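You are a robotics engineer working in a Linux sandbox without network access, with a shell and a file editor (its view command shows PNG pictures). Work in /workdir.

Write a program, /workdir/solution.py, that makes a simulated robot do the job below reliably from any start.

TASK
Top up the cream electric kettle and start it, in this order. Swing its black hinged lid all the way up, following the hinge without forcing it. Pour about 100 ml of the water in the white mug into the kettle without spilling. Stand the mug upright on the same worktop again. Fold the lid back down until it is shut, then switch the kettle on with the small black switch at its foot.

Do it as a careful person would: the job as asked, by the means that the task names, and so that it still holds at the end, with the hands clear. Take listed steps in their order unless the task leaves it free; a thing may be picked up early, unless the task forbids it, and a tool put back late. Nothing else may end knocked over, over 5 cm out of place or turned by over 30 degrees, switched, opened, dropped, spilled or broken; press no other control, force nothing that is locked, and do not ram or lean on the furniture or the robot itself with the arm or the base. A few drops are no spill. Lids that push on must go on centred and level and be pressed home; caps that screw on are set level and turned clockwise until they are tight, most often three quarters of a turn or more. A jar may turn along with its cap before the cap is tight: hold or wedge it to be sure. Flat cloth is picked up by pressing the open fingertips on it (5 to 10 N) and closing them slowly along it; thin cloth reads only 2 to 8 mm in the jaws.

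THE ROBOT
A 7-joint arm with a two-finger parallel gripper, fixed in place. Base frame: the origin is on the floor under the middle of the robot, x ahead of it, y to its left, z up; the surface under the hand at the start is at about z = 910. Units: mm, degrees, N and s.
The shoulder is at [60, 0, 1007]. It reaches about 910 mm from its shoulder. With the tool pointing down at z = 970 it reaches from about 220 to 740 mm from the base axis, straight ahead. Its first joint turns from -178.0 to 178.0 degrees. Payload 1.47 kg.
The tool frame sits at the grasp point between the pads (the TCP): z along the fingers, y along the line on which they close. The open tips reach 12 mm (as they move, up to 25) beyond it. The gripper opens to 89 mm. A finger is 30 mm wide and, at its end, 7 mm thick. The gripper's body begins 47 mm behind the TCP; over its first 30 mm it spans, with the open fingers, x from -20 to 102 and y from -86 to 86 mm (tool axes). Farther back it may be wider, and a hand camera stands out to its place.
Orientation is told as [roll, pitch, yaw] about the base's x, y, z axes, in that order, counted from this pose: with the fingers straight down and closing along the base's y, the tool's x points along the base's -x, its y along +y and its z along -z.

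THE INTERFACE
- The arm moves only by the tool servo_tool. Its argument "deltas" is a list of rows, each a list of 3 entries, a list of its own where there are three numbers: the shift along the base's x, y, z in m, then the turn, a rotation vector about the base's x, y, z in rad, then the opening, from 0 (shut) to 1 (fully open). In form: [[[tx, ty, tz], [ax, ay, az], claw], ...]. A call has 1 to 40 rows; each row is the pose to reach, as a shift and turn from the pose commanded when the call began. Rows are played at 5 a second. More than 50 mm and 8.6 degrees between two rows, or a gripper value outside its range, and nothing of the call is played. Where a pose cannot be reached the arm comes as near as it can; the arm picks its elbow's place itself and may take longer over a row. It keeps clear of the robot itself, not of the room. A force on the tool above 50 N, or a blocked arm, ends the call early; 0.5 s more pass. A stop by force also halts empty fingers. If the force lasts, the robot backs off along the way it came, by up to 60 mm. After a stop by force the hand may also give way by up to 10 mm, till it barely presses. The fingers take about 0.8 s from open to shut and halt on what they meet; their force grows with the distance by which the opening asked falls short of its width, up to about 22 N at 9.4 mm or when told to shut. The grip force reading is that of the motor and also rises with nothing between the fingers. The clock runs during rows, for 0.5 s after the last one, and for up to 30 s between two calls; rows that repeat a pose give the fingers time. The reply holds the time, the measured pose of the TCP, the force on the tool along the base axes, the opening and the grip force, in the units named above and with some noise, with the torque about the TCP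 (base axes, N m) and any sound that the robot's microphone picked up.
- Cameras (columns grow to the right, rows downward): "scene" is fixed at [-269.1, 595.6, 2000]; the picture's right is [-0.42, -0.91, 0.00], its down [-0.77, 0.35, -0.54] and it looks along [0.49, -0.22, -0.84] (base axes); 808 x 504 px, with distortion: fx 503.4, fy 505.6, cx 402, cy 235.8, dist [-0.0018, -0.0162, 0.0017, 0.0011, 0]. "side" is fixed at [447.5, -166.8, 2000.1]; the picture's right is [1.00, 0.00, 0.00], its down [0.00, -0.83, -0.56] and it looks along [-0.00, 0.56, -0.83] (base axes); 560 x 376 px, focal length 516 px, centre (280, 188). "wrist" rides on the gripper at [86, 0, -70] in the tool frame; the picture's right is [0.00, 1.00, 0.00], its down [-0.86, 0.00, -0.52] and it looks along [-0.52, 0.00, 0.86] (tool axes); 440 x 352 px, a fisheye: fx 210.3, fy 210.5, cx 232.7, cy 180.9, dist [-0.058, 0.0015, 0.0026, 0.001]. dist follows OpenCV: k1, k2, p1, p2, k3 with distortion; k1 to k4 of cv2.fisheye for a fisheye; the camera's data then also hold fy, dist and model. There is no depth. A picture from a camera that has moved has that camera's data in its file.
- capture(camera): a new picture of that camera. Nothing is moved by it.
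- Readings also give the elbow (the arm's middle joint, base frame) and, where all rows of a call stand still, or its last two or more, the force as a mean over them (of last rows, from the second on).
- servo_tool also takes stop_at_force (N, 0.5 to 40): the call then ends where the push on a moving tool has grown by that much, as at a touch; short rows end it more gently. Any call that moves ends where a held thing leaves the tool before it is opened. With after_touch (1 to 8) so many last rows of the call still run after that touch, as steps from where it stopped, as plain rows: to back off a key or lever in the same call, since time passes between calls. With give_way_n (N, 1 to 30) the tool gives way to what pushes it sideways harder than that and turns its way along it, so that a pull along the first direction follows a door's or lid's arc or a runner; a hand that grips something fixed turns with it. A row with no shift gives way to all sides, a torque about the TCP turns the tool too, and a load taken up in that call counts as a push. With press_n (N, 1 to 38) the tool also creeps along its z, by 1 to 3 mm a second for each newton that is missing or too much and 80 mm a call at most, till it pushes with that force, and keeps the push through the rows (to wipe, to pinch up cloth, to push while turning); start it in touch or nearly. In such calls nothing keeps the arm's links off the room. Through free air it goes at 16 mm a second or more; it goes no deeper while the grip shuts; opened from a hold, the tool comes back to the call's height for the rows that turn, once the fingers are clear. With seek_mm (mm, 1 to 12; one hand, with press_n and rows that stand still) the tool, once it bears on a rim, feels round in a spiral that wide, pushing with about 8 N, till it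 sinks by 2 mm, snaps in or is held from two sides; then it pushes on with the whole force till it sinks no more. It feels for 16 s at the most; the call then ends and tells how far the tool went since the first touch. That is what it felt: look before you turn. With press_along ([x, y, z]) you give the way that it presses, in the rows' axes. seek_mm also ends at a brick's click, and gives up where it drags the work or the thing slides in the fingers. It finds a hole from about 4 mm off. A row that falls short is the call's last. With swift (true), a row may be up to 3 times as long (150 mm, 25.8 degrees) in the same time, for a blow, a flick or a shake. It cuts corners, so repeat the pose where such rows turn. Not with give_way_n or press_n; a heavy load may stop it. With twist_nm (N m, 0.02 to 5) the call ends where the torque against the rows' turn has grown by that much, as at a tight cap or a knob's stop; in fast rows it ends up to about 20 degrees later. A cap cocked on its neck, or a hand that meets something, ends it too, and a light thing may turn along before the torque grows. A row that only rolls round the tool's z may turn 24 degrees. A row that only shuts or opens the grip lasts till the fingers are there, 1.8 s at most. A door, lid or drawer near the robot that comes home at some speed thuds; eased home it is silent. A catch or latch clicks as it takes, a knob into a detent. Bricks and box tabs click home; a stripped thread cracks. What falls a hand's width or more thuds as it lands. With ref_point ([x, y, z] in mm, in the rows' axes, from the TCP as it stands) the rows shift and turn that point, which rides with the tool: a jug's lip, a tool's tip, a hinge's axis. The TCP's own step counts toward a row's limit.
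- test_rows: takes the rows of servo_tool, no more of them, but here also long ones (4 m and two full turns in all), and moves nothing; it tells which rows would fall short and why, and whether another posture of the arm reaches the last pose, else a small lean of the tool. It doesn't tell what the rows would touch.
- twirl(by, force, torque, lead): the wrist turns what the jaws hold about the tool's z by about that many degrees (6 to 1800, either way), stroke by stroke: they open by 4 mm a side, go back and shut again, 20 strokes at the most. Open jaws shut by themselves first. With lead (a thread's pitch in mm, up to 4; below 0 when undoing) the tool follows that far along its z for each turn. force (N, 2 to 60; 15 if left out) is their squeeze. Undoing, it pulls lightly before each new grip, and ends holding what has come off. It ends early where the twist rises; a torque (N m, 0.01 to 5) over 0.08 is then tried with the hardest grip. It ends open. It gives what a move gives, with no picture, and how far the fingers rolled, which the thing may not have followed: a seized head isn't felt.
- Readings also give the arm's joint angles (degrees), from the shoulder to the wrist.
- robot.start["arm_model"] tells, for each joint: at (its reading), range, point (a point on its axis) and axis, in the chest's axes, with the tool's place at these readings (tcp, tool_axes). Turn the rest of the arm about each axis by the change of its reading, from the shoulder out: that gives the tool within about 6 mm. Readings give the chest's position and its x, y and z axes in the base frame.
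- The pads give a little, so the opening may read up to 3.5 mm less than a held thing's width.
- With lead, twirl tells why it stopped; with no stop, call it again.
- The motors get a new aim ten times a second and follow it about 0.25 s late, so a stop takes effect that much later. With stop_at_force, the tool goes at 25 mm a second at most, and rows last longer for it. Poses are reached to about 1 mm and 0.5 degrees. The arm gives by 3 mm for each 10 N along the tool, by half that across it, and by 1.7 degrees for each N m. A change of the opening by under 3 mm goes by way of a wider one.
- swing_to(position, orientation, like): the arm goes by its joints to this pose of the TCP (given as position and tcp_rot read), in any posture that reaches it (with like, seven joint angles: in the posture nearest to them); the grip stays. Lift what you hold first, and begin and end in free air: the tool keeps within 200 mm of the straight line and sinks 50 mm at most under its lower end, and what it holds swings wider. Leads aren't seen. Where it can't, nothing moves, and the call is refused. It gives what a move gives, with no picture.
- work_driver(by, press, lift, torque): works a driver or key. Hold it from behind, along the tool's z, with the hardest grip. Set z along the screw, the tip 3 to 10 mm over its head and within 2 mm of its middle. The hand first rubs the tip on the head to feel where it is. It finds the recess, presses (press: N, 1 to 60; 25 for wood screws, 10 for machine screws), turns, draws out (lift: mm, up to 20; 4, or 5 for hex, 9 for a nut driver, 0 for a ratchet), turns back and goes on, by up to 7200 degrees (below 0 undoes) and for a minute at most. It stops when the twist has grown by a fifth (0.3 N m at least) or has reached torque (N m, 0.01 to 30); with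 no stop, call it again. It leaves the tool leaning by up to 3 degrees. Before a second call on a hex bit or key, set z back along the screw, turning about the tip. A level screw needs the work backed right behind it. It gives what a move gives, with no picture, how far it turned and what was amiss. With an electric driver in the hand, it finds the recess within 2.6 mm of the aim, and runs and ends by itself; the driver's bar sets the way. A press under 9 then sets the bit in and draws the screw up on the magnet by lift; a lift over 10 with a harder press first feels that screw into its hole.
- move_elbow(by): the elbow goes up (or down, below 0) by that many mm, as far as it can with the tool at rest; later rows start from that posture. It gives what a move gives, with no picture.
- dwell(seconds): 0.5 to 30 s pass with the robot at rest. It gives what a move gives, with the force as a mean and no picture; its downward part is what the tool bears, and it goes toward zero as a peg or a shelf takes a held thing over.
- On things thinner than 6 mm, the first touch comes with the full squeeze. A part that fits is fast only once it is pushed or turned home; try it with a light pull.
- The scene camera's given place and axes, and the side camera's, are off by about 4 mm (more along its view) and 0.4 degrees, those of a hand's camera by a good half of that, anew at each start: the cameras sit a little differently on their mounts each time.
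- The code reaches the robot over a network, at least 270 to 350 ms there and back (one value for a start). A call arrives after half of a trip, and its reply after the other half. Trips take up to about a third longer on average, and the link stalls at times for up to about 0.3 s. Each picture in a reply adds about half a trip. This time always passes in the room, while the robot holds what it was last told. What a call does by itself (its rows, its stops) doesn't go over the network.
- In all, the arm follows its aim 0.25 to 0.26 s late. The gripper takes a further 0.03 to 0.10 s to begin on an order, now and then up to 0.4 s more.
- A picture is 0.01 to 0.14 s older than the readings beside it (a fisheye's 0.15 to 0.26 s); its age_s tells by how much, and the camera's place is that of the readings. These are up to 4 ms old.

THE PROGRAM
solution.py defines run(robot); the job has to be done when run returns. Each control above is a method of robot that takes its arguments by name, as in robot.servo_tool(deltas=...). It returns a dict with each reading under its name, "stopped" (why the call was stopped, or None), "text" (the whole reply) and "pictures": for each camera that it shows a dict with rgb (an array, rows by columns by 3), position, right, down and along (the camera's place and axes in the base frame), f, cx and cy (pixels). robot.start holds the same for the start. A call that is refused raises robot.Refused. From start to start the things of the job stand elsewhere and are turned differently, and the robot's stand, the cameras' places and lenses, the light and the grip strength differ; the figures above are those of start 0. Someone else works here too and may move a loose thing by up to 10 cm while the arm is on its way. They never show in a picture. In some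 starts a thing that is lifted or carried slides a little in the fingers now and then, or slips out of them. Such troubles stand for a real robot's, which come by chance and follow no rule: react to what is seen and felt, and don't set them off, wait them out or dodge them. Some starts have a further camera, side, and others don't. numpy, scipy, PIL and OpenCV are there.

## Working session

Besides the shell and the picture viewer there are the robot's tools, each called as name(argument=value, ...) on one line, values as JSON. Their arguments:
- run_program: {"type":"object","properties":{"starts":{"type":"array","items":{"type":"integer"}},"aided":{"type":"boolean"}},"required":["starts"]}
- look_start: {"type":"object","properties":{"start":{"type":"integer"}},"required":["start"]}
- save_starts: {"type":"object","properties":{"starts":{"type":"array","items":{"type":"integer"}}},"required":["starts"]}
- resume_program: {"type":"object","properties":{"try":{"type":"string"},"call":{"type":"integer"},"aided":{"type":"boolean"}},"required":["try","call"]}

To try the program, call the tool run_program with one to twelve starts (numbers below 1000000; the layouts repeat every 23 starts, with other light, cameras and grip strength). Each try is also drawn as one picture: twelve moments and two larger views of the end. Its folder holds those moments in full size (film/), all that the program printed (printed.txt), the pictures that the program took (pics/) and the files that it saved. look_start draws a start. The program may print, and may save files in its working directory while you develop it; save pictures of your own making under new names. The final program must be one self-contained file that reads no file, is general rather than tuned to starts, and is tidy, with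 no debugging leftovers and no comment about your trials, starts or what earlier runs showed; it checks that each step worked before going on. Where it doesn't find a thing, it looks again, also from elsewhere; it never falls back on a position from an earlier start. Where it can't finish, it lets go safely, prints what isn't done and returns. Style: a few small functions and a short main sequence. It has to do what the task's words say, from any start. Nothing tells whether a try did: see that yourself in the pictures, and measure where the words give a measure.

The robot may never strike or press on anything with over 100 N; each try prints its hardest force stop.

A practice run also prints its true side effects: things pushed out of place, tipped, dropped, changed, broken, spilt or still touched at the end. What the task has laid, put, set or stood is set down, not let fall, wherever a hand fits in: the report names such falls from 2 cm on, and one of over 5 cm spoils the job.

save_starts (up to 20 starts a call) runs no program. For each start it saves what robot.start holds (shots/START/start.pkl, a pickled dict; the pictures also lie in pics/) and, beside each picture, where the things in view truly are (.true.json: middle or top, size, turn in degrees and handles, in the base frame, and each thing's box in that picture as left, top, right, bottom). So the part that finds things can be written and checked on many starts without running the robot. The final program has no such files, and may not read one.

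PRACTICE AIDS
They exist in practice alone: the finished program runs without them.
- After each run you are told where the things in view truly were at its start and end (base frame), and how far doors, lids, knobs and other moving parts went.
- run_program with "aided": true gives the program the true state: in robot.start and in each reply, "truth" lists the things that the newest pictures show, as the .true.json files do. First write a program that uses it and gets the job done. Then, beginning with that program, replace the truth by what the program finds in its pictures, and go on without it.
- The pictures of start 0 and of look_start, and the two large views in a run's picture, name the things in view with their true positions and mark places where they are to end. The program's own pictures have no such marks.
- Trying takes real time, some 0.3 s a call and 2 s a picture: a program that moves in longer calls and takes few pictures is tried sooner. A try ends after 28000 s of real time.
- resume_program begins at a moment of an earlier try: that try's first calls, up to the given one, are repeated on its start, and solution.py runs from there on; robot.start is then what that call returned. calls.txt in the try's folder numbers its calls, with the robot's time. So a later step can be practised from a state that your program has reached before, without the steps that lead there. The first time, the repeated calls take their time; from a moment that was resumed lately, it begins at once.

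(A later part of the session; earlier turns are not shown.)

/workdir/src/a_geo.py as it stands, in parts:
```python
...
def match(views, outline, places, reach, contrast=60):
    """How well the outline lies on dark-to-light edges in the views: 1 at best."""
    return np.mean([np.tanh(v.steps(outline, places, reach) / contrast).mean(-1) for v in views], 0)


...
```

```bash
cd /workdir && cat src/a_geo.py; cat dev/hook.py; cat dev/lg.sh; cat mk.sh
```

```text
"""Top up the kettle from the mug and switch it on.

Lengths are in mm, angles in degrees, forces in N. A pose is a 4 x 4 matrix. A thing's place is
(x, y, z, yaw): the point where its axis meets the worktop, and the way its handle points.
Things are found by laying their known outlines over the pictures.
"""
import contextlib
import itertools

import cv2
import numpy as np
from scipy.ndimage import map_coordinates
from scipy.spatial.transform import Rotation

WORKTOP = 910.0                 # first guess at the worktop's height
SHOULDER = (60, 0)
GIVE = 0.2                      # mm by which the arm gives for each N
AMOUNT, SHORTFALL = 100, 22     # ml to pour, and how much less still counts
SHUT, OPEN = 0.0, 82.0          # the lid's stops
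HINGE = np.array([61.5, 0, 215])    # these four are in the kettle's frame
KNOB = np.array([-13.5, 0, 238])
PADDLE = (115, -60, 42)         # radius, bearing and height of the switch's paddle
READY = np.array([-50, -200, 0, 70])    # the place from which the mug is lifted to pour
KNOB_WIDTH, MUG_WIDTH = 23.5, 78.0
MUG_HEIGHT, MUG_FLOOR, MUG_BORE = 95.0, 6.0, 34.0
POUR_PATH = np.array([          # the mug's tilt, its lip's place in the kettle's frame, and the way it pours
    [30, -35, -90, 315, -22], [48, -14, -8, 284, -33], [56, -12, 2, 264, -35],
    [65, -11, 6, 253, -37], [76, -11, 6, 248, -39], [88, -11, 6, 251, -40]])


class Trouble(Exception):
    """A step did not work, and trying again did not help."""


# ---------------------------------------------------------------- geometry

def shift(x=0, y=0, z=0):
    pose = np.eye(4)
    pose[:3, 3] = x, y, z
    return pose


def turn(axes, angles):
    pose = np.eye(4)
    pose[:3, :3] = Rotation.from_euler(axes, angles, degrees=True).as_matrix()
    return pose


def hand(heading, dip):
    """The tool pointing along a heading and down by dip, jaws level, camera on top."""
    return turn("z", heading) @ turn("y", 90 + dip) @ turn("z", 180)


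SIDE_GRIP = shift(-6, 0, 70) @ hand(0, 36) @ turn("z", 180)     # on the mug, with the camera underneath


def frame(place):
    return shift(*place[:3]) @ turn("z", place[3])


def hinged(angle):
    return shift(*HINGE) @ turn("y", angle) @ shift(*-HINGE)


def moved(pose, points):
    return np.asarray(points) @ pose[:3, :3].T + pose[:3, 3]


def placed(points, places):
    """The points of a thing at one place, or at each of many."""
    x, y, z, yaw = np.moveaxis(np.asarray(places, float)[..., None, :], -1, 0)
    cos, sin = np.cos(np.radians(yaw)), np.sin(np.radians(yaw))
    a, b, c = points.T
    return np.stack([x + cos * a - sin * b, y + sin * a + cos * b, z + c], -1)


def wrap(angle):
    return (angle + 180) % 360 - 180


def bearing(place):
    """The direction in which a place lies from the arm's shoulder."""
    return np.degrees(np.arctan2(place[1] - SHOULDER[1], place[0] - SHOULDER[0]))


def gap(one, other):
    return np.linalg.norm(one[:2] - other[:2])


def grid(*axes):
    return np.array(np.meshgrid(*axes), float).reshape(len(axes), -1).T


def arc(radius, height, first=0, last=360, pieces=18):
    angles = np.radians(np.linspace(first, last, pieces + 1))
    return np.column_stack([radius * np.cos(angles), radius * np.sin(angles), 0 * angles + height])


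def line(corners, pieces):
    corners = np.array(corners, float)
    run = np.r_[0, np.cumsum(np.linalg.norm(np.diff(corners, axis=0), axis=1))]
    return np.column_stack([np.interp(np.linspace(0, run[-1], pieces + 1), run, c) for c in corners.T])


# ---------------------------------------------------------------- outlines
# An outline is a list of (curve, radius): the right-hand edge of a tube of that radius round
# the curve. Seen from the camera, each curve keeps the darker side on its left.

def tube(curve, radius):
    return [(curve, radius), (curve[::-1], radius)]


def finger_outline(width):
    y = width / 2
    edge = line([[15, y + 7, -3], [15, y + 7, 12], [15, y + 2, 12], [13, y, 11.5],
                 [-14.5, y, 11.5], [-14.5, y, -14]], 30)
    return [(edge, 0), (edge[::-1] * [1, -1, 1], 0)]


def posed(pose, outline):
    return [(moved(pose, curve), radius) for curve, radius in outline]


def lid_outline(angle):
    return posed(hinged(angle), [(arc(56.3, 214, *span, 12), 2) for span in ((25, 130), (-130, -25))])


KETTLE_ROUND = [(arc(56, 214, pieces=14), 2), (arc(83, 8, pieces=14), 7), (arc(79, 33, 360, 0, 10), 0)]
KETTLE_BODY = [
    (line([[-45, 30, 212], [-73, 5, 212]], 5), 0), (line([[-73, -5, 212], [-45, -30, 212]], 5), 0),
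    (arc(83, 8, -180, -75, 12), 7), (arc(83, 8, -45, -5, 5), 7),
    (arc(79.5, 33, -10, -50, 5), 0), (arc(79.5, 33, -70, -170, 12), 0),
    (moved(turn("z", PADDLE[1]), line([[102, -11, 38], [123, -11, 38], [123, 11, 38], [102, 11, 38]], 12)), 2),
    *tube(line([[76, 0, 197], [104, 0, 196], [118, 0, 187], [122, 0, 170], [124, 0, 80], [116, 0, 62],
                [92, 0, 57]], 20), 10.5)]
MUG_RIM, MUG_WATER = [(arc(35.5, 94), 0)], [(arc(33.8, 0), 0)]
MUG_SIDE = [(arc(37, 2.5, 105, 255, 14), 0), (arc(39.6, 92.3, 105, 255, 14), 0),
            *tube(line([[0, 0, 8], [0, 0, 54]], 8), 40.2)]
MUG_HANDLE = tube(line([[43, 0, 75], [56, 0, 76], [66, 0, 68], [68, 0, 54], [61, 0, 37], [50, 0, 26],
                        [42, 0, 22]], 14), 6.3)


# ---------------------------------------------------------------- seeing

class View:
    """A picture with its camera, which may be moved by a known error along its own axes."""

    def __init__(self, shot, error=(0, 0, 0)):
        self.shot = shot
        self.axes = np.array([shot["right"], shot["down"], shot["along"]])
        self.eye = shot["position"] + np.array(error) @ self.axes
        self.rgb = np.asarray(shot["rgb"], np.float32)
        grey = cv2.GaussianBlur(self.rgb.mean(2), (0, 0), 0.7)
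        self.grey = grey * 185 / max(np.percentile(grey, 90), 1)

    def pixels(self, points):
        """Rows and columns at which the points appear."""
        x, y, z = np.moveaxis((points - self.eye) @ self.axes.T, -1, 0)
        k = self.shot.get("dist", [0] * 5)
        if self.shot.get("model") == "fisheye":
            aside = np.hypot(x, y) + 1e-9
            angle = np.minimum(np.arctan2(aside, z), 1.6)
            scale = angle * np.polyval([*k[::-1], 1], angle ** 2) / aside
            x, y = x * scale, y * scale
        else:
            x, y = x / np.maximum(z, 1), y / np.maximum(z, 1)
            r2 = np.minimum(x * x + y * y, 2)
            scale = np.polyval([k[4], k[1], k[0], 1], r2)
            x, y = (x * scale + 2 * k[2] * x * y + k[3] * (r2 + 2 * x * x),
                    y * scale + 2 * k[3] * x * y + k[2] * (r2 + 2 * y * y))
        return self.shot.get("fy", self.shot["f"]) * y + self.shot["cy"], self.shot["f"] * x + self.shot["cx"]

    def read(self, points, image):
        return map_coordinates(image, self.pixels(points), order=1, mode="nearest")

    def steps(self, outline, places, reach):
        """For each place and each piece of the outline: the rise in brightness across it."""
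        first = placed(np.vstack([curve[:-1] for curve, _ in outline]), places)
        last = placed(np.vstack([curve[1:] for curve, _ in outline]), places)
        radius = np.vstack([np.full((len(curve) - 1, 1), r) for curve, r in outline])
        middle = (first + last) / 2
        out = np.cross(last - first, self.eye - middle)
        out /= np.linalg.norm(out, axis=-1, keepdims=True)
        return (self.read(middle + (radius + reach) * out, self.grey)
                - self.read(middle + (radius - reach) * out, self.grey))


def match(views, outline, places, reach, contrast=60):
    """How well the outline lies on dark-to-light edges in the views: 1 at best."""
    return np.mean([np.tanh(v.steps(outline, places, reach) / contrast).mean(-1) for v in views], 0)


def refine(score, guess, steps, finest=1.2):
    """Climb score(places, reach) from a guess in shrinking steps; give the place and its score."""
    offsets = np.array(list(itertools.product(*[(-s, 0, s) if s else (0,) for s in steps])))
    for size in 0.78 ** np.arange(14):
        places = guess + offsets * size
        scores = score(places, finest + 1.3 * size * steps[0])
        guess = places[scores.argmax()]
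    return guess, scores.max()


def best(score, places, *details):
    scores = score(places, *details)
    return places[scores.argmax()], scores.max()


def camera_error(view, tool, width):
    """Where the hand's camera truly sits, told by where the open fingers appear."""
    fingers = posed(tool, finger_outline(width))
    offset, score = refine(lambda at, reach: match([view], fingers, at, reach, 150), np.zeros(4), (2, 2, 2, 0), 0.5)
    return -view.axes @ offset[:3], score


def fit_kettle(views, guess, lid):
    outline = KETTLE_BODY + lid_outline(lid)
    return refine(lambda at, reach: match(views, outline, at, reach, 150), guess, (4, 4, 2, 3))


def spot_kettle(views):
    """Search all the worktop within reach for the kettle: its round parts first, then its handle."""
    def roundness(places, reach):
        return match(views, KETTLE_ROUND, places, reach)

    places = grid(np.arange(-950, 950, 16), np.arange(-950, 950, 16), WORKTOP, 0)
    places = places[np.abs(np.hypot(places[:, 0], places[:, 1]) - 650) < 300]
    place, score = best(roundness, places, 12)
    places = place + grid(range(-24, 25, 8), range(-24, 25, 8), 0, bearing(place) + np.arange(-160, -19, 5))
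    return places[match(views, KETTLE_BODY + lid_outline(SHUT), places, 7).argmax()], score


def lid_angle(view, kettle):
    """How far the lid stands open. The bare opening looks like a shut lid, so a raised lid comes first."""
    def fit(angle):
        return match([view], lid_outline(angle), kettle, 2.5)

    raised = max(np.arange(12, OPEN + 6, 1.0), key=fit)
    return raised if fit(raised) > 0.5 else max(np.arange(-3, 12, 0.5), key=fit)


def mug_match(views, fills, reach):
    """A fill is (x, y, z, water level): the mug is told by its dark water and bright rim."""
    water = fills + fills[:, 3:] * [0, 0, 1, 0]
    return (2 * match(views, MUG_WATER, water, reach, 30) + match(views, MUG_RIM, fills, min(reach, 2), 15)) / 3


def spot_mug(view, kettle):
    spots = moved(frame(kettle), grid(range(-300, 300, 5), range(-480, -60, 5), 0))
    return best(lambda at: mug_match([view], at, 4), np.column_stack([spots, np.full(len(spots), MUG_HEIGHT / 2)]))


def fit_mug(views, guess):
    """The mug's fill as seen from above. Its height and level can only be told from several views."""
    several = len(views) > 1
    fill, score = refine(lambda at, reach: mug_match(views, at, reach), guess, (3, 3, 0, 4 * several))
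    rim, _ = refine(lambda at, reach: match(views, MUG_RIM, at, reach, 15), fill, (1, 1, 2 * several, 0), 1)
    return fill + (rim[2] - fill[2]) * np.array([0, 0, 1, -1]), score


def mug_offset(view, pose):
    """How far the mug, seen from the side, lies off its expected pose; None if it is not near it."""
    outline = posed(pose, MUG_SIDE)

    def edges(offsets, reach):
        return np.tanh(np.abs(view.steps(outline, offsets, reach)) / 15).mean(-1)

    rough, _ = best(edges, grid(*[range(-15, 16, 3)] * 3, 0), 1.5)
    offset, score = refine(edges, rough, (1, 1, 1, 0), 0.8)
    return offset[:3] if score > 0.6 else None


def handle_yaw(views, foot):
    """The way the mug's handle points, and by how much that beats any other way."""
    yaws = np.arange(-180, 180, 3)
    places = grid(*foot, yaws)
    points = placed(np.vstack([(curve[1:] + curve[:-1]) / 2 for curve, _ in MUG_HANDLE]), places) - foot
    scores = 0
    for view in views:
        sight = view.eye - foot - points
        to_rim = sight * (MUG_HEIGHT - points[..., 2:]) / sight[..., 2:]
        in_sight = np.all([np.linalg.norm((points + k * to_rim)[..., :2], axis=-1) > 45
                           for k in np.linspace(0, 1, 6)], 0)
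        edges = np.tanh(np.abs(view.steps(MUG_HANDLE, places, 1.5)) / 10)
        scores = scores + ((edges - 0.45) * in_sight).mean(-1)
    yaw = yaws[scores.argmax()]
    return yaw, scores.max() - scores[np.abs(wrap(yaws - yaw)) > 25].max()


# ---- development hook
import inspect as _insp, time as _time, sys as _sys, traceback as _tb
_log=open('log.txt','w',buffering=1); _st={'n':0,'truth':{}}
def _f(x):
    if isinstance(x,(tuple,list)): return '('+' '.join(map(_f,x))+')'
    if isinstance(x,np.ndarray): return str(np.round(x[:3,3] if x.shape==(4,4) else x,1).tolist()).replace(',','')
    if isinstance(x,(float,np.floating)): return '%.2f'%x
    if isinstance(x,View): return 'view'
    return str(x)
def _who(): return '/'.join([f.function for f in _insp.stack(0)[2:9] if f.function not in('rows','move','go','note','w','run','_run','<module>','_run_code','_run_module_as_main')][:2][::-1])
_note=Arm.note
def _n(self,reply,aim=None):
    _note(self,reply,aim); e=np.zeros(3) if aim is None else (self.pose-aim)[:3,3]
    known=('time','position','tcp_rot','wrist_','mean force','gripper_w','grasp_f','joint angles','elbow','chest','joints allow')
    print('#%d'%_st['n'],_who(),reply['time'],'e',_f(e),'q',*np.round(reply['joint angles']).astype(int),'F',*(reply.get('mean force') or reply['wrist_force']),'T',*reply['wrist_torque'],'w',reply['gripper_width'],reply['stopped'] or '',*['|'+l for l in reply['text'].split('\n') if not l.startswith(known)],_tr(self,reply),file=_log); _st['n']+=1
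def _tr(self,reply):
    try: return _tr2(self,reply)
    except Exception as e: return 'ERR %r'%e
def _tr2(self,reply):
    T={t['name']:t for t in reply.get('truth',[])}; s=''
    if 'white mug' in T:
        m=T['white mug']
        if holds_mug(self): s+=' HELD '+_f(moved(np.linalg.inv(self.pose),m['centre']))+' tilt %s z %s'%(m.get('tilt'),m.get('foot_top_z'))
    for n,t in T.items():
        old=_st['truth'].get(n)
        if old is not None and n not in('kettle lid','kettle switch') and np.abs(np.array(t.get('centre',[0]))-old.get('centre',[0])).max()>6 and not (n=='white mug' and holds_mug(self)): s+=' MOVED %s %s %s->%s %s'%(n,old['centre'],old.get('yaw'),t['centre'],t.get('yaw'))
        _st['truth'][n]=t
    return s
Arm.note=_n
_look=Arm.look
def _l(self,camera='wrist'):
    o=self.robot.capture(camera=camera); T={t['name']:t for t in o.get('truth',[])}; s=''
    if 'white mug' in T:
        m=T['white mug']; _st['mug']=m; s+=' MUG '+_f(np.array(m['centre'])-[18*np.cos(np.radians(m['yaw'])),18*np.sin(np.radians(m['yaw'])),47])+' %s'%m['yaw']+' in tool '+_f(moved(np.linalg.inv(self.pose),m['centre']))+' '+str({k:v for k,v in m.items() if k not in('name','centre','yaw','box','size','handles')})
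    if 'kettle' in T:
        m=T['kettle']; s+=' KET '+_f(np.array(m['centre'])-[31.5*np.cos(np.radians(m['yaw'])),31.5*np.sin(np.radians(m['yaw'])),114])+' %s'%m['yaw']
    print('#%d'%_st['n'],'look',camera,_tr(self,o),s,file=_log); _st['n']+=1
    v=View(o['pictures'][camera],self.camera_error*(camera=='wrist')); _st.setdefault('views',[]).append((_st['n']-1,_who(),self.pose,self.camera_error,o['pictures'][camera],T))
    return v
Arm.look=_l
def _wrap(name):
    f=globals()[name]
    def w(*a,**k):
        r=f(*a,**k); print('    ',name,'->',_f(r),file=_log); return r
    globals()[name]=w
for _name in 'spot_kettle camera_error fit_kettle lid_angle spot_mug fit_mug handle_yaw switch_glow carry_knob pour tilt_leaving mug_offset recheck_kettle'.split():
    if _name in globals(): _wrap(_name)
_run=run
def run(robot):
    try: _run(robot)
    except Exception: print(_tb.format_exc()[-200:]); _tb.print_exc(file=_log)
    finally:
        import pickle; pickle.dump(_st.get('views'),open('views.pkl','wb'))
# usage: lg.sh run pattern
sed -E "s/ KET .*//; s/'foot_top_z'/z/; s/: the force on the tool changed.*/ FORCE/; s/look wrist  //" runs/$1/log.txt | grep -E "$2" | cut -c1-${3:-170}
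cd /workdir; cat src/a_geo.py src/b_arm.py src/c_job.py > solution.py; [ "$1" = final ] || cat dev/hook.py >> solution.py; python -m py_compile solution.py && wc -l solution.py; rm -rf __pycache__
```

```bash
cd /workdir && sh dev/lg.sh 022_start109 "^#" 150 | cut -c1-130
```

```text
#0 __init__ 0.0 e [0.0 0.0 0.0] q 56 6 14 42 -2 131 -111 F 0.2 -0.9 0.2 T -0.03 0.03 0.01 w 88.9  
#1 get_ready 1.3 e [0.1 -0.1 0.0] q 56 6 14 42 -2 131 -111 F -0.1 0.09 0.29 T -0.03 0.04 -0.01 w 88.9  
#2 get_ready/swing 6.5 e [0.3 -0.0 0.3] q 48 -33 5 114 -2 58 7 F 0.0 -1.0 -0.3 T -0.02 0.0 -0.03 w 88.9  
#3 get_ready/load 7.8 e [0.2 0.2 0.4] q 48 -33 5 114 -2 58 7 F -0.15 -0.04 0.08 T -0.01 0.0 0.0 w 88.9  
#4  MUG [278.6 288.5 910.0] 76.0 in tool [-253.8 -2.4 206.8] {'tilt': 0, z: [910.0, 1005.0]}
#5 swing_lid/find_kettle 9.5 e [0.2 0.2 0.4] q 48 -33 5 114 -2 58 7 F -0.43 0.09 0.07 T 0.02 0.0 -0.03 w 88.9  
#6 find_kettle/lift_elbow 10.6 e [0.2 0.2 0.4] q 48 -33 5 114 -2 58 7 F 0.2 -0.5 -0.3 T -0.02 0.02 -0.03 w 88.9  |out of reach, ap
#7  MUG [278.6 288.5 910.0] 76.0 in tool [-253.8 -2.4 206.8] {'tilt': 0, z: [910.0, 1005.0]}
#8 swing_lid/look_from 13.6 e [-0.5 -0.1 -0.4] q 51 -6 0 104 6 32 -8 F -0.2 -0.2 -0.8 T 0.0 0.05 0.03 w 44.4  
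#9  MUG [278.6 288.5 910.0] 76.0 in tool [-357.0 -29.5 -2.9] {'tilt': 0, z: [910.0, 1005.0]}
#10 swing_lid/carry_knob 16.2 e [-0.5 0.1 -0.3] q 51 6 1 99 6 26 -8 F 0.4 0.7 0.5 T 0.01 0.02 0.01 w 44.4  
#11 swing_lid/carry_knob 18.6 e [0.2 -0.1 0.7] q 51 10 1 96 6 24 -8 F 0.4 0.2 -0.2 T 0.01 -0.02 0.02 w 44.4  
#12 carry_knob/grip 20.0 e [0.3 -0.3 0.8] q 51 10 1 96 6 24 -7 F 0.19 0.13 -0.04 T -0.03 0.02 0.01 w 26.5  
#13 carry_knob/grip 21.4 e [0.9 -0.9 0.9] q 51 10 1 96 6 24 -7 F 1.28 -0.56 -0.03 T -0.03 0.0 0.04 w 23.6  
#14 carry_knob/follow_hinge 23.6 e [0.1 -0.4 -0.4] q 44 9 6 95 29 26 -20 F 0.9 -0.1 -0.2 T -0.04 -0.13 0.05 w 23.6  
#15 carry_knob/follow_hinge 25.8 e [0.4 -0.0 -0.4] q 38 9 8 93 50 31 -29 F 1.7 -2.3 -1.8 T 0.02 -0.04 0.0 w 23.6  
#16 carry_knob/follow_hinge 28.0 e [0.2 0.1 -0.4] q 32 10 9 93 67 38 -35 F -1.2 -1.1 -2.1 T 0.01 0.03 0.17 w 23.6  
#17 carry_knob/follow_hinge 30.2 e [0.4 -0.0 -0.6] q 28 11 9 93 82 45 -38 F -0.5 -2.1 -4.0 T -0.07 -0.08 0.1 w 23.6  
#18 carry_knob/follow_hinge 32.4 e [0.0 0.4 -0.6] q 24 13 9 94 94 52 -39 F -0.1 -1.8 -4.3 T 0.01 -0.1 0.09 w 23.6  
#19 carry_knob/follow_hinge 34.6 e [-0.4 0.6 0.2] q 20 15 10 97 105 60 -39 F -2.2 1.4 -4.7 T -0.04 -0.13 0.01 w 23.6  
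#20 carry_knob/grip 36.5 e [0.1 0.3 0.2] q 20 15 10 96 105 60 -39 F -0.41 0.19 -0.45 T -0.02 -0.02 -0.04 w 45.1  
#21 swing_lid/carry_knob 38.1 e [-1.0 -0.4 0.3] q 18 12 9 102 105 64 -39 F 0.3 -0.1 -0.6 T 0.0 0.03 0.01 w 45.1  
#22 swing_lid/look_from 39.7 e [-1.9 -1.5 2.1] q 13 5 5 109 101 71 -39 F -0.7 0.2 -0.2 T -0.02 0.0 0.05 w 45.1  
#23  MUG [278.6 288.5 910.0] 76.0 in tool [-305.9 180.9 -92.5] {'tilt': 0, z: [910.0, 1005.0]}
#24 find_mug/look_from 43.6 e [-0.9 -1.2 1.0] q 6 -41 30 111 27 63 -11 F -0.3 0.8 0.0 T -0.03 0.02 0.0 w 88.7  
#25  MUG [278.6 288.5 910.0] 76.0 in tool [-256.9 12.3 206.9] {'tilt': 0, z: [910.0, 1005.0]}
#26 find_mug/look_from 46.8 e [-0.4 1.3 0.8] q 23 -61 32 138 30 80 -9 F -0.3 0.1 0.7 T 0.0 0.01 0.0 w 88.7  
#27  MUG [278.6 288.5 910.0] 76.0 in tool [39.3 104.9 156.3] {'tilt': 0, z: [910.0, 1005.0]}
#28 find_mug/look_from 49.5 e [-0.0 0.6 -0.5] q 14 -47 8 139 16 73 -35 F 0.2 0.1 -1.0 T -0.02 -0.01 0.0 w 88.7  
#29  MUG [278.6 288.5 910.0] 76.0 in tool [41.3 -115.0 154.2] {'tilt': 0, z: [910.0, 1005.0]}
#30 find_mug/look_from 51.6 e [-1.8 -0.9 -0.4] q 20 -60 20 147 28 68 -24 F 0.2 -0.5 0.3 T -0.02 0.02 0.02 w 88.7  
#31  MUG [278.6 288.5 910.0] 76.0 in tool [10.0 -4.3 141.7] {'tilt': 0, z: [910.0, 1005.0]}
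#32 shift_mug/look_from 55.6 e [0.3 -0.0 -2.0] q 14 -27 32 127 14 77 -16 F -0.3 0.7 0.8 T -0.04 0.01 -0.02 w 88.7  
#33  MUG [278.6 288.5 910.0] 76.0 in tool [16.5 -6.0 79.8] {'tilt': 0, z: [910.0, 1005.0]}
#34 shift_mug/take_mug 59.5 e [-0.3 -0.4 -0.3] q 15 -26 33 135 15 68 -16 F 0.6 0.5 1.4 T 0.0 0.0 -0.02 w 88.7  
#35 take_mug/grip 61.1 e [0.0 -0.6 0.1] q 15 -26 33 135 15 68 -16 F 0.21 -0.15 0.07 T 0.04 0.02 0.02 w 78.2   HELD [16.6 -6.9 26.9
#36 take_mug/carry 62.9 e [0.0 -0.1 -0.3] q 15 -27 33 133 15 71 -15 F -0.9 0.3 -3.3 T -0.01 -0.01 0.05 w 78.2   HELD [17.0 -7.2 26
#37 shift_mug/carry 68.1 e [-0.2 0.2 -0.3] q 19 7 42 105 -5 70 58 F -0.5 -0.4 -4.3 T -0.02 0.0 -0.03 w 78.2   HELD [16.7 -7.1 26.4
#38 shift_mug/stand_mug 72.5 e [0.2 0.1 5.8] q 20 8 41 107 -6 68 58 F -0.4 0.0 -2.3 T 0.02 -0.05 0.01 w 78.2 stopped in row 18 FOR
#39 stand_mug/grip 73.9 e [-0.4 -0.8 -0.2] q 20 8 41 107 -5 67 58 F 0.08 -0.18 -0.37 T -0.01 0.01 0.0 w 89.1  
#40 ready_mug/shift_mug 76.7 e [1.1 0.5 -0.9] q 26 14 42 66 -10 103 60 F 0.1 0.3 0.0 T -0.01 -0.04 -0.03 w 89.1  
#41 find_mug/look_from 79.1 e [-0.8 0.8 1.4] q 27 -35 20 112 11 59 1 F 0.4 0.0 0.9 T 0.01 -0.02 -0.03 w 89.1  
#42  MUG [320.8 431.1 910.0] 26.0 in tool [-160.9 -43.5 294.1] {'tilt': 0, z: [910.0, 1005.0]}
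#43 find_mug/look_from 82.0 e [-2.0 0.1 -0.4] q 34 -25 34 122 13 62 4 F 0.0 -0.8 0.0 T -0.02 -0.01 -0.01 w 89.1  
#44  MUG [320.8 431.1 910.0] 26.0 in tool [41.9 122.1 154.0] {'tilt': 0, z: [910.0, 1005.0]}
#45 find_mug/look_from 84.7 e [0.0 -0.6 -0.5] q 27 -20 13 122 12 62 -23 F -0.3 -0.7 0.2 T -0.01 -0.02 0.02 w 89.1  
#46  MUG [320.8 431.1 910.0] 26.0 in tool [40.5 -99.9 154.8] {'tilt': 0, z: [910.0, 1005.0]}
#47 find_mug/look_from 86.7 e [0.1 -0.2 -0.4] q 32 -26 23 130 15 50 -11 F 1.2 -0.5 -0.5 T 0.02 -0.01 -0.02 w 89.1  
#48  MUG [320.8 431.1 910.0] 26.0 in tool [7.1 9.4 140.6] {'tilt': 0, z: [910.0, 1005.0]}
#49 top_up/look_from 92.7 e [-0.9 -0.3 -0.0] q 49 -11 36 130 -55 62 -71 F -0.3 -0.3 -0.6 T -0.01 -0.03 -0.03 w 89.1  
#50  MUG [320.8 431.1 910.0] 26.0 in tool [5.2 7.3 113.8] {'tilt': 0, z: [910.0, 1005.0]}
#51 pour_from/take_mug 97.7 e [0.5 0.2 0.3] q 44 -3 32 131 -66 55 -65 F 0.2 0.1 -0.3 T -0.02 0.0 -0.01 w 89.1  
#52 take_mug/grip 99.3 e [0.0 0.2 0.3] q 44 -3 32 131 -67 55 -65 F 0.09 -0.29 0.33 T 0.01 0.14 0.03 w 78.1   HELD [6.6 6.8 33.2] t
#53 take_mug/carry 101.1 e [0.5 -0.1 0.3] q 44 -5 32 130 -64 55 -68 F 0.5 0.3 -3.9 T -0.01 0.02 -0.01 w 78.1   HELD [6.9 6.2 32.7]
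#54 pour_from/carry 104.9 e [-0.4 -0.8 -0.9] q 45 -14 30 112 -48 67 -94 F 0.6 0.2 -4.5 T 0.01 0.04 0.01 w 78.1   HELD [6.8 6.9 32.
#55 HELD [6.8 6.9 32.6] tilt 0 z [1108.0, 1204.0]  MUG [319.8 430.1 1109.0] 26.0 in tool [6.8 6.9 32.6] {'tilt': 0, z: [1108.0, 12
#56 pour/carry 111.0 e [0.2 -0.2 0.2] q 43 21 24 72 -45 53 -66 F -1.0 0.1 -4.2 T -0.09 -0.02 0.0 w 78.1   HELD [6.3 6.4 32.9] tilt
#57 HELD [6.3 6.4 32.9] tilt 48 z [1129.0, 1255.0]  MUG [471.3 598.9 1145.0] 10.0 in tool [6.3 6.4 32.9] {'tilt': 48, z: [1129.0, 
#58 pour/carry 112.7 e [-0.0 -0.4 0.5] q 43 19 25 73 -45 53 -66 F 0.2 0.4 -4.6 T -0.11 0.01 -0.03 w 78.1   HELD [6.3 6.7 32.1] til
#59 pour/load 128.5 e [0.1 -0.4 0.5] q 43 19 25 73 -45 53 -66 F 0.03 -0.07 -4.34 T -0.07 -0.01 0.02 w 78.1   HELD [6.4 6.7 32.1] t
#60 pour/carry 132.3 e [0.1 -0.0 0.3] q 43 19 25 74 -45 53 -66 F 0.0 0.2 -3.7 T -0.08 0.0 0.02 w 78.1   HELD [6.4 5.8 32.5] tilt 4
#61 pour/load 134.2 e [0.2 -0.0 0.2] q 43 19 25 74 -45 53 -65 F -0.06 -0.06 -3.06 T -0.09 0.07 -0.05 w 78.1   HELD [6.4 5.8 32.4] 
#62 pour/load 150.0 e [0.2 -0.0 0.3] q 43 19 25 74 -45 53 -65 F 0.05 -0.03 -3.31 T -0.06 0.01 -0.01 w 78.1   HELD [6.4 5.7 32.4] t
#63 stand_mug/carry 152.6 e [0.3 -0.1 0.0] q 43 6 29 85 -42 61 -82 F -0.1 0.7 -2.9 T -0.07 0.02 -0.01 w 78.1   HELD [5.9 6.2 33.0]
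#64 HELD [5.9 6.2 33.0] tilt 30 z [1146.0, 1271.0]  MUG [380.1 544.8 1161.0] 20.0 in tool [5.9 6.2 33.0] {'tilt': 30, z: [1146.0, 
#65 stand_mug/carry 156.3 e [0.5 -0.8 -0.5] q 45 -14 30 112 -48 67 -95 F -0.3 0.4 -3.9 T -0.01 0.04 0.0 w 78.1   HELD [6.4 6.4 32.
#66 HELD [6.4 6.4 32.7] tilt 0 z [1110.0, 1206.0]  MUG [320.0 430.8 1111.0] 27.0 in tool [6.4 6.4 32.7] {'tilt': 0, z: [1110.0, 12
#67 stand_mug/carry 160.5 e [-1.1 0.0 1.3] q 43 -6 33 129 -62 56 -71 F -0.2 0.2 -3.0 T -0.02 0.03 0.0 w 78.1   HELD [5.9 6.9 33.2]
#68 HELD [5.9 6.9 33.2] tilt 0 z [943.0, 1038.0]  MUG [320.0 432.8 943.0] 27.0 in tool [5.9 6.9 33.2] {'tilt': 0, z: [943.0, 1038.
#69 pour_from/stand_mug 167.1 e [0.2 0.3 6.4] q 43 -3 34 130 -66 55 -65 F -0.2 -1.2 -3.3 T 0.05 0.02 0.0 w 78.1 stopped in row 26 
#70 stand_mug/grip 168.6 e [-0.8 0.1 0.4] q 43 -3 34 130 -66 55 -65 F -0.04 0.09 -0.48 T -0.02 -0.02 -0.01 w 88.9  
#71 top_up/look_from 171.0 e [-0.4 -0.6 -0.2] q 47 -11 37 130 -55 62 -71 F 0.0 -0.5 0.3 T -0.01 0.01 -0.04 w 88.9  
#72  MUG [321.0 432.8 910.0] 27.0 in tool [6.0 7.2 113.4] {'tilt': 0, z: [910.0, 1005.0]}
#73 top_up 177.3 e [0.4 -0.3 0.2] q 43 5 19 82 -2 93 17 F 0.5 0.6 -0.1 T 0.03 0.03 0.02 w 88.9  
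#74 swing_lid/find_kettle 179.5 e [0.4 -1.7 -0.4] q 42 -33 10 113 0 58 8 F 0.0 -0.2 0.3 T 0.0 0.0 0.02 w 88.9  
#75 find_kettle/lift_elbow 180.6 e [0.5 -1.7 -0.4] q 42 -33 10 113 0 58 8 F 0.4 0.6 -0.4 T -0.01 -0.04 -0.01 w 88.9  |out of reach
#76  MUG [321.0 432.8 910.0] 27.0 in tool [-157.5 -45.9 294.8] {'tilt': 0, z: [910.0, 1005.0]}
#77 swing_lid/look_from 184.4 e [-0.8 -0.4 -0.7] q 62 9 -47 109 106 77 -38 F -0.1 -0.7 0.3 T -0.01 0.0 -0.01 w 44.7  
#78  MUG [321.0 432.8 910.0] 27.0 in tool [-265.1 189.0 43.3] {'tilt': 0, z: [910.0, 1005.0]}
#79 swing_lid/carry_knob 187.0 e [-1.0 -0.6 -1.3] q 66 15 -47 102 112 72 -36 F -0.2 -0.2 -0.7 T -0.02 0.01 -0.02 w 44.7  
#80 swing_lid/carry_knob 189.4 e [-0.4 -0.9 -0.2] q 66 18 -45 98 114 70 -36 F 1.4 -0.1 0.2 T -0.02 0.01 0.0 w 44.7  
#81 carry_knob/grip 190.8 e [-0.5 -0.9 -0.6] q 66 18 -45 98 114 70 -36 F -0.07 0.23 -0.65 T 0.0 -0.06 0.01 w 27.0  
#82 carry_knob/grip 192.9 e [-0.5 0.1 -2.0] q 66 18 -45 98 114 70 -35 F -0.8 -0.18 -0.94 T -0.11 -0.23 0.09 w 23.3  
#83 carry_knob/follow_hinge 195.2 e [0.3 -0.6 0.3] q 71 16 -46 95 103 62 -38 F -0.6 -0.8 -8.8 T -0.11 -0.05 0.04 w 23.3  
#84 carry_knob/follow_hinge 198.2 e [-0.4 -1.2 1.7] q 79 15 -50 93 91 54 -39 F 1.9 -0.1 -1.7 T -0.09 -0.05 0.0 w 23.3  
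#85 carry_knob/follow_hinge 200.4 e [-1.1 -0.8 2.4] q 85 14 -51 92 78 46 -38 F -1.5 -1.6 2.6 T -0.09 -0.05 -0.04 w 23.3  
#86 carry_knob/follow_hinge 202.6 e [-1.3 -1.0 2.3] q 91 14 -52 93 64 38 -35 F -0.2 1.3 -0.6 T -0.01 0.0 -0.05 w 23.3  
#87 carry_knob/follow_hinge 204.8 e [-1.3 -1.2 2.7] q 100 16 -58 94 50 33 -31 F 0.7 1.8 0.4 T 0.04 -0.05 -0.03 w 23.3  
#88 carry_knob/follow_hinge 207.0 e [-0.8 -1.6 5.9] q 107 19 -63 95 37 29 -27 F 0.8 2.4 5.3 T 0.16 0.11 0.01 w 23.3  |heard: click
#89 follow_hinge/settle 208.2 e [-1.3 -2.9 11.8] q 107 19 -63 95 37 29 -27 F -4.4 -3.1 12.1 T 0.06 0.12 -0.04 w 23.3  
#90 carry_knob/grip 210.7 e [-0.6 -1.5 5.9] q 107 19 -63 95 36 29 -27 F -0.22 -0.21 -0.18 T 0.0 -0.02 0.03 w 44.8  
#91 swing_lid/carry_knob 212.5 e [-0.8 1.3 -6.0] q 115 14 -69 99 29 28 -23 F 0.4 0.1 0.1 T -0.02 -0.04 -0.01 w 44.8  
#92 swing_lid/look_from 214.2 e [-0.8 1.6 -5.8] q 159 14 -115 103 32 35 -24 F -0.6 -0.3 -0.5 T 0.05 0.03 -0.01 w 44.8  
#93  MUG [321.0 432.8 910.0] 27.0 in tool [-265.7 -58.1 102.4] {'tilt': 0, z: [910.0, 1005.0]}
#94 switch_on/find_kettle 216.7 e [23.3 25.3 -14.4] q 175 40 -143 112 37 60 -20 F -0.6 0.4 -0.2 T 0.0 -0.03 -0.01 w 88.9  |out of 
#95 let_go/grip 217.9 e [0.3 0.1 -0.3] q 175 40 -143 112 37 60 -20 F -0.2 -0.03 -0.24 T 0.01 -0.03 -0.01 w 88.9  
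#96 let_go 218.9 e [42.2 45.3 -64.3] q 175 40 -144 111 37 60 -20 F -0.2 -0.9 -0.6 T 0.0 0.01 -0.05 w 88.9  |out of reach, approach
```

```bash
cd /workdir && cat dev/base.py; python - <<'E'
import re,glob
for f in sorted(glob.glob('runs/0[12]*/log.txt')):
    rows=[]
    for l in open(f):
        m=re.match(r'#(\d+) (\S+) ([\d.]+) e \[(.*?)\] q (.*?) F',l)
        if m: rows.append((int(m[1]),m[2],[int(x) for x in m[5].split()],[float(x) for x in m[4].split()]))
    if len(rows)<40: continue
    r=max(rows[2:],key=lambda r:abs(r[2][2]))
    e=max([r for r in rows if 'stand_mug' not in r[1]],key=lambda r:max(map(abs,r[3])))
    print(f[5:-8],'J3max',r[:3],'emax',e[0],e[1],e[3])
E
```

```text
import numpy as np, pickle
from scipy.spatial.transform import Rotation as Rot
from scipy.optimize import least_squares
np.set_printoptions(precision=2,suppress=True,linewidth=160)
R0=np.diag([-1.,1,-1]); UP=np.array([0,0,1.])
def unit(v): v=np.asarray(v,float); return v/np.linalg.norm(v)
def rot(axis,deg): return Rot.from_rotvec(unit(axis)*np.radians(deg)).as_matrix()
def hd(az): return np.array([np.cos(np.radians(az)),np.sin(np.radians(az)),0])
def tool(az,dip):
    z=hd(az)*np.cos(np.radians(dip))-UP*np.sin(np.radians(dip)); y=hd(az-90)
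    return np.column_stack([np.cross(y,z),y,z])
PTS=np.array([[60,0,1007],[60,0,1007],[60,0,1300],[112.5,0,1300],[35,0,1642.5],[35,0,1642.5],[-41,0,1739.5]],float)
AX=np.array([[0,0,1],[0,1,0]]*3+[[0,0,1]],float)
LIM=np.array([[-175.0, 175.0], [-116.0, 118.0], [-175.0, 175.0], [-3.0, 181.0], [-175.0, 175.0], [-95.0, 178.0], [-175.0, 175.0]])
def fk(q,full=False):
    R=np.eye(3);t=np.zeros(3);P=[];A=[]
    for p,a,x in zip(PTS,AX,np.radians(q)):
        P.append(R@p+t);A.append(R@a)
        c,s=np.cos(x),np.sin(x)
        Ri=np.array([[c,-s,0],[s,c,0],[0,0,1]]) if a[2] else np.array([[c,0,s],[0,1,0],[-s,0,c]])
        t=R@(p-Ri@p)+t;R=R@Ri
    p=R@np.array([-41,0,1889.3])+t; R=R@np.diag([-1.,-1,1])
    return (p,R,np.array(P),np.array(A)) if full else (p,R)
def ik(p,R,q0,it=60):
    q=np.array(q0,float)
    for _ in range(it):
        pp,RR,P,A=fk(q,True)
        e=np.r_[p-pp,200*Rot.from_matrix(R@RR.T).as_rotvec()]
        if np.linalg.norm(e)<0.1: break
        J=np.vstack([np.cross(A,pp-P).T,200*A.T])
        dq=np.degrees(J.T@np.linalg.solve(J@J.T+100*np.eye(6),e))
        q=np.clip(q+dq*min(1,15/np.abs(dq).max()),LIM[:,0],LIM[:,1])
    return q,np.linalg.norm(e)
class Arm:
    def __init__(s,robot):
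        s.r=robot; s.take(robot.start); s.claw=min(1.0,robot.start['gripper_width']/88.5); s.shots=[]
    def take(s,o):
        s.o=o; s.p=np.array(o['position']); s.R=Rot.from_euler('xyz',o['tcp_rot'],degrees=True).as_matrix()@R0
        return o
    def say(s,tag):
        o=s.o
        print(tag,'t',o['time'],o['position'],o['tcp_rot'],'q',o['joint angles'],'F',o['wrist_force'],o.get('mean force'),'T',o['wrist_torque'],'w',o['gripper_width'],o['grasp_force'],o['stopped'] or '')
        known=('time','position','tcp_rot','wrist_','mean force','gripper_w','grasp_f','joint angles','elbow','chest','joints allow')
        for l in o['text'].split('\n'):
            if not l.startswith(known): print('    |',l)
    def path(s,poses,claw=None,settle=2,tag='path',**kw):
        if claw is not None: s.claw=claw
        poses=list(poses)+[poses[-1]]*settle
        rows=[[((p-s.p)/1000).tolist(),Rot.from_matrix(R@s.R.T).as_rotvec().tolist(),s.claw] for p,R in poses]
        o=s.take(s.r.servo_tool(deltas=rows,**kw)); s.say(tag); return o
    def go(s,p,R=None,step=35,turn=7,tag='go',**kw):
        if R is None: R=s.R
        d=np.asarray(p)-s.p; w=Rot.from_matrix(R@s.R.T).as_rotvec()
        n=int(max(np.linalg.norm(d)/step,np.degrees(np.linalg.norm(w))/turn))+1
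        return s.path([(s.p+d*k/n,Rot.from_rotvec(w*k/n).as_matrix()@s.R) for k in range(1,n+1)],tag=tag,**kw)
    def grip(s,claw,n=3): return s.path([(s.p,s.R)],claw=claw,settle=n,tag='grip')
    def swing(s,p,R,like):
        o=s.take(s.r.swing_to(position=list(map(float,p)),orientation=Rot.from_matrix(R@R0).as_euler('xyz',degrees=True).tolist(),like=list(map(float,like)))); s.say('swing'); return o
    def dwell(s,t):
        o=s.take(s.r.dwell(seconds=t)); s.say('dwell'); return o
    def snap(s,*cams):
        for c in cams or ('wrist',):
            o=s.r.capture(camera=c); s.shots.append(o)
        return o
def truth(o): return {t['name']:t for t in o.get('truth',[])}
017_start1 J3max (85, 'switch_on', [106, 78, -158, 108, 89, 122, -44]) emax 70 swing_lid/carry_knob [0.5, -3.5, 7.8]
017_start20 J3max (84, 'switch_on', [139, -28, -103, 121, 8, 22, -56]) emax 77 switch_on/find_kettle [-2.3, -0.6, -4.2]
017_start6 J3max (65, 'swing_lid/carry_knob', [131, -27, -98, 106, 90, 42, -45]) emax 68 swing_lid/carry_knob [-0.0, -0.8, 5.1]
017_start9 J3max (78, 'switch_on/look_from', [131, 19, -154, 123, 50, 56, -74]) emax 87 switch_on [2.2, 0.5, -3.6]
019_start100 J3max (57, 'pour', [-99, -46, 132, 43, 6, 58, -84]) emax 86 carry_knob/follow_hinge [-0.3, -1.0, 5.1]
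019_start101 J3max (90, 'find_kettle/lift_elbow', [175, 37, -174, 115, 3, 60, 2]) emax 28 find_mug/look_from [0.3, 2.8, -2.3]
019_start102 J3max (95, 'switch_on', [140, -26, -99, 126, 5, 17, -48]) emax 84 carry_knob/grip [0.0, -0.6, 4.5]
019_start103 J3max (105, 'switch_on', [157, -27, -119, 109, 12, 27, -56]) emax 52 find_mug/look_from [4.5, -0.3, -0.1]
019_start104 J3max (95, 'switch_on', [120, -27, -82, 136, 5, 16, -48]) emax 83 carry_knob/follow_hinge [0.4, -0.8, 2.5]
019_start105 J3max (25, 'find_mug/look_from', [9, -43, 41, 128, 30, 69, -9]) emax 55 pour [-62.9, -32.6, 22.9]
022_start105 J3max (103, 'switch_on/press_paddle', [159, -33, -111, 115, -15, 18, -29]) emax 92 follow_hinge/settle [-1.5, -1.0, 12.3]
022_start108 J3max (107, 'switch_on/press_paddle', [125, -31, -84, 138, -19, 13, -25]) emax 92 follow_hinge/settle [-0.9, -1.3, 13.7]
022_start109 J3max (96, 'let_go', [175, 40, -144, 111, 37, 60, -20]) emax 96 let_go [42.2, 45.3, -64.3]
022_start110 J3max (98, 'find_kettle/lift_elbow', [172, 31, -148, 106, 33, 62, -26]) emax 92 follow_hinge/settle [0.7, -1.2, 6.9]
022_start111 J3max (45, 'find_mug/look_from', [-72, 44, 150, 110, -44, 72, 34]) emax 97 follow_hinge/settle [0.2, -0.9, 7.2]
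022_start112 J3max (71, 'pour_from/stand_mug', [-7, -26, 62, 142, -52, 25, -81]) emax 91 follow_hinge/settle [-1.1, -1.7, 10.8]
022_start113 J3max (102, 'switch_on/press_paddle', [141, -24, -101, 124, 13, 19, -55]) emax 91 follow_hinge/settle [-0.7, -0.7, 10.7]
022_start114 J3max (103, 'switch_on/press_paddle', [116, -19, -77, 135, 26, 19, -65]) emax 90 follow_hinge/settle [0.2, -1.8, 8.0]
```

```bash
cd /workdir && for s in 105 108 109 110 111 112 113 114; do echo == $s; grep -E "recheck_kettle|mug_offset|switch_glow|lid_angle|carry_knob ->|pour ->|MOVED" runs/022_start$s/log.txt | sed -E 's/ KET .*//' | cut -c1-200 | sed -E 's/^ +//; s/recheck_kettle -> \[.*/rk ok/; s/mug_offset/mo/; s/lid_angle/la/; s/carry_knob/ck/; s/switch_glow/sg/; s/ -> /:/' | tr '\n' ';'; echo; done
```

```text
== 105
rk ok;la:0.00;ck:82.00;rk ok;la:82.00;mo:[-1.2 -0.3 3.3];mo:[0.1 1.0 -1.6];rk ok;mo:[1.1 1.4 -2.2];pour:100.92;mo:[0.9 -0.5 0.1];mo:[0.4 -0.3 -1.8];mo:[0.0 0.0 2.5];mo:[0.4 -0.2 3.3];rk ok;la:82.00;ck:1.00;rk ok;la:0.50;rk ok;sg:255.00;sg:50.66;
== 108
rk ok;la:-0.50;ck:82.00;rk ok;la:82.00;mo:[3.6 0.7 2.7];mo:[-0.3 -0.6 -1.5];rk ok;mo:[1.5 0.3 -1.3];pour:103.98;mo:[-0.5 0.4 0.5];mo:[-1.3 0.2 1.0];mo:[-0.3 -0.1 0.4];mo:[1.0 -0.3 1.8];rk ok;la:83.00;ck:2.00;rk ok;la:0.50;rk ok;sg:255.00;sg:43.84;
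== 109
rk ok;la:0.00;ck:82.00;rk ok;la:81.00;mo:[2.6 -1.7 2.4];mo:[-0.4 -1.7 -2.5];rk ok;mo:[9.4 3.6 -3.1];pour:104.99;mo:[-7.1 -4.7 4.2];mo:[-0.9 -0.6 -0.1];mo:[0.2 -0.1 0.3];mo:[5.2 1.2 2.3];rk ok;la:82.00;ck:1.00;rk ok;la:0.50;
== 110
rk ok;la:-0.50;ck:82.00;rk ok;la:82.00;mo:[-1.3 0.3 1.6];mo:[-1.7 1.3 -2.0];rk ok;mo:[1.0 0.2 -1.0];pour:112.13;mo:[0.4 -0.0 0.4];mo:[-0.5 0.1 0.4];mo:[-0.3 -0.0 0.2];mo:[1.1 -0.4 1.7];rk ok;la:82.00;ck:0.00;rk ok;la:0.00;rk ok;sg:243.91;sg:50.35;
== 111
rk ok;la:-0.50;ck:82.00;rk ok;la:81.00;mo:[0.8 0.6 2.6];mo:[-0.7 1.5 -1.0];rk ok;mo:[4.1 2.5 -5.8];pour:88.69;mo:[4.9 2.3 -5.2];mo:[-0.0 0.6 0.0];mo:[-2.3 -0.4 2.7];mo:[0.5 -1.2 0.5];rk ok;la:81.00;ck:0.00;rk ok;la:-0.50;rk ok;sg:249.55;sg:43.62;
== 112
rk ok;la:-0.50;ck:82.00;rk ok;la:81.00;mo:[-0.3 -2.7 2.4];mo:[0.2 -0.6 -1.7];rk ok;mo:[0.5 -1.5 0.7];pour:103.98;mo:[0.3 0.9 -0.6];mo:[-0.3 -0.1 0.5];mo:[-1.6 -0.4 0.6];mo:[2.5 -2.1 2.8];rk ok;la:81.00;ck:1.00;rk ok;la:0.00;rk ok;sg:223.73;sg:37.79;
== 113
rk ok;la:0.00;ck:82.00;rk ok;la:81.00;mo:[-1.0 -2.0 1.0];mo:[-0.4 -1.8 -1.0];rk ok;mo:[1.7 0.6 -0.6];pour:95.82;mo:[0.2 0.3 0.4];mo:[-0.5 -0.4 0.7];mo:[-0.9 -0.4 -0.8];mo:[3.5 -0.7 1.3];rk ok;la:82.00;ck:1.00;rk ok;la:0.50;rk ok;sg:227.04;sg:35.82;
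== 114
rk ok;la:-0.50;ck:82.00;rk ok;la:81.00;mo:[0.2 -2.3 1.2];mo:[1.7 -1.7 -1.5];rk ok;mo:[-0.9 -0.4 1.2];pour:93.78;mo:[1.4 0.3 -0.4];mo:[-0.7 -0.2 -0.5];mo:[-0.1 0.0 -0.1];mo:[3.8 -0.0 2.0];rk ok;la:81.00;ck:1.00;rk ok;la:0.50;rk ok;sg:255.00;sg:40.99;
```

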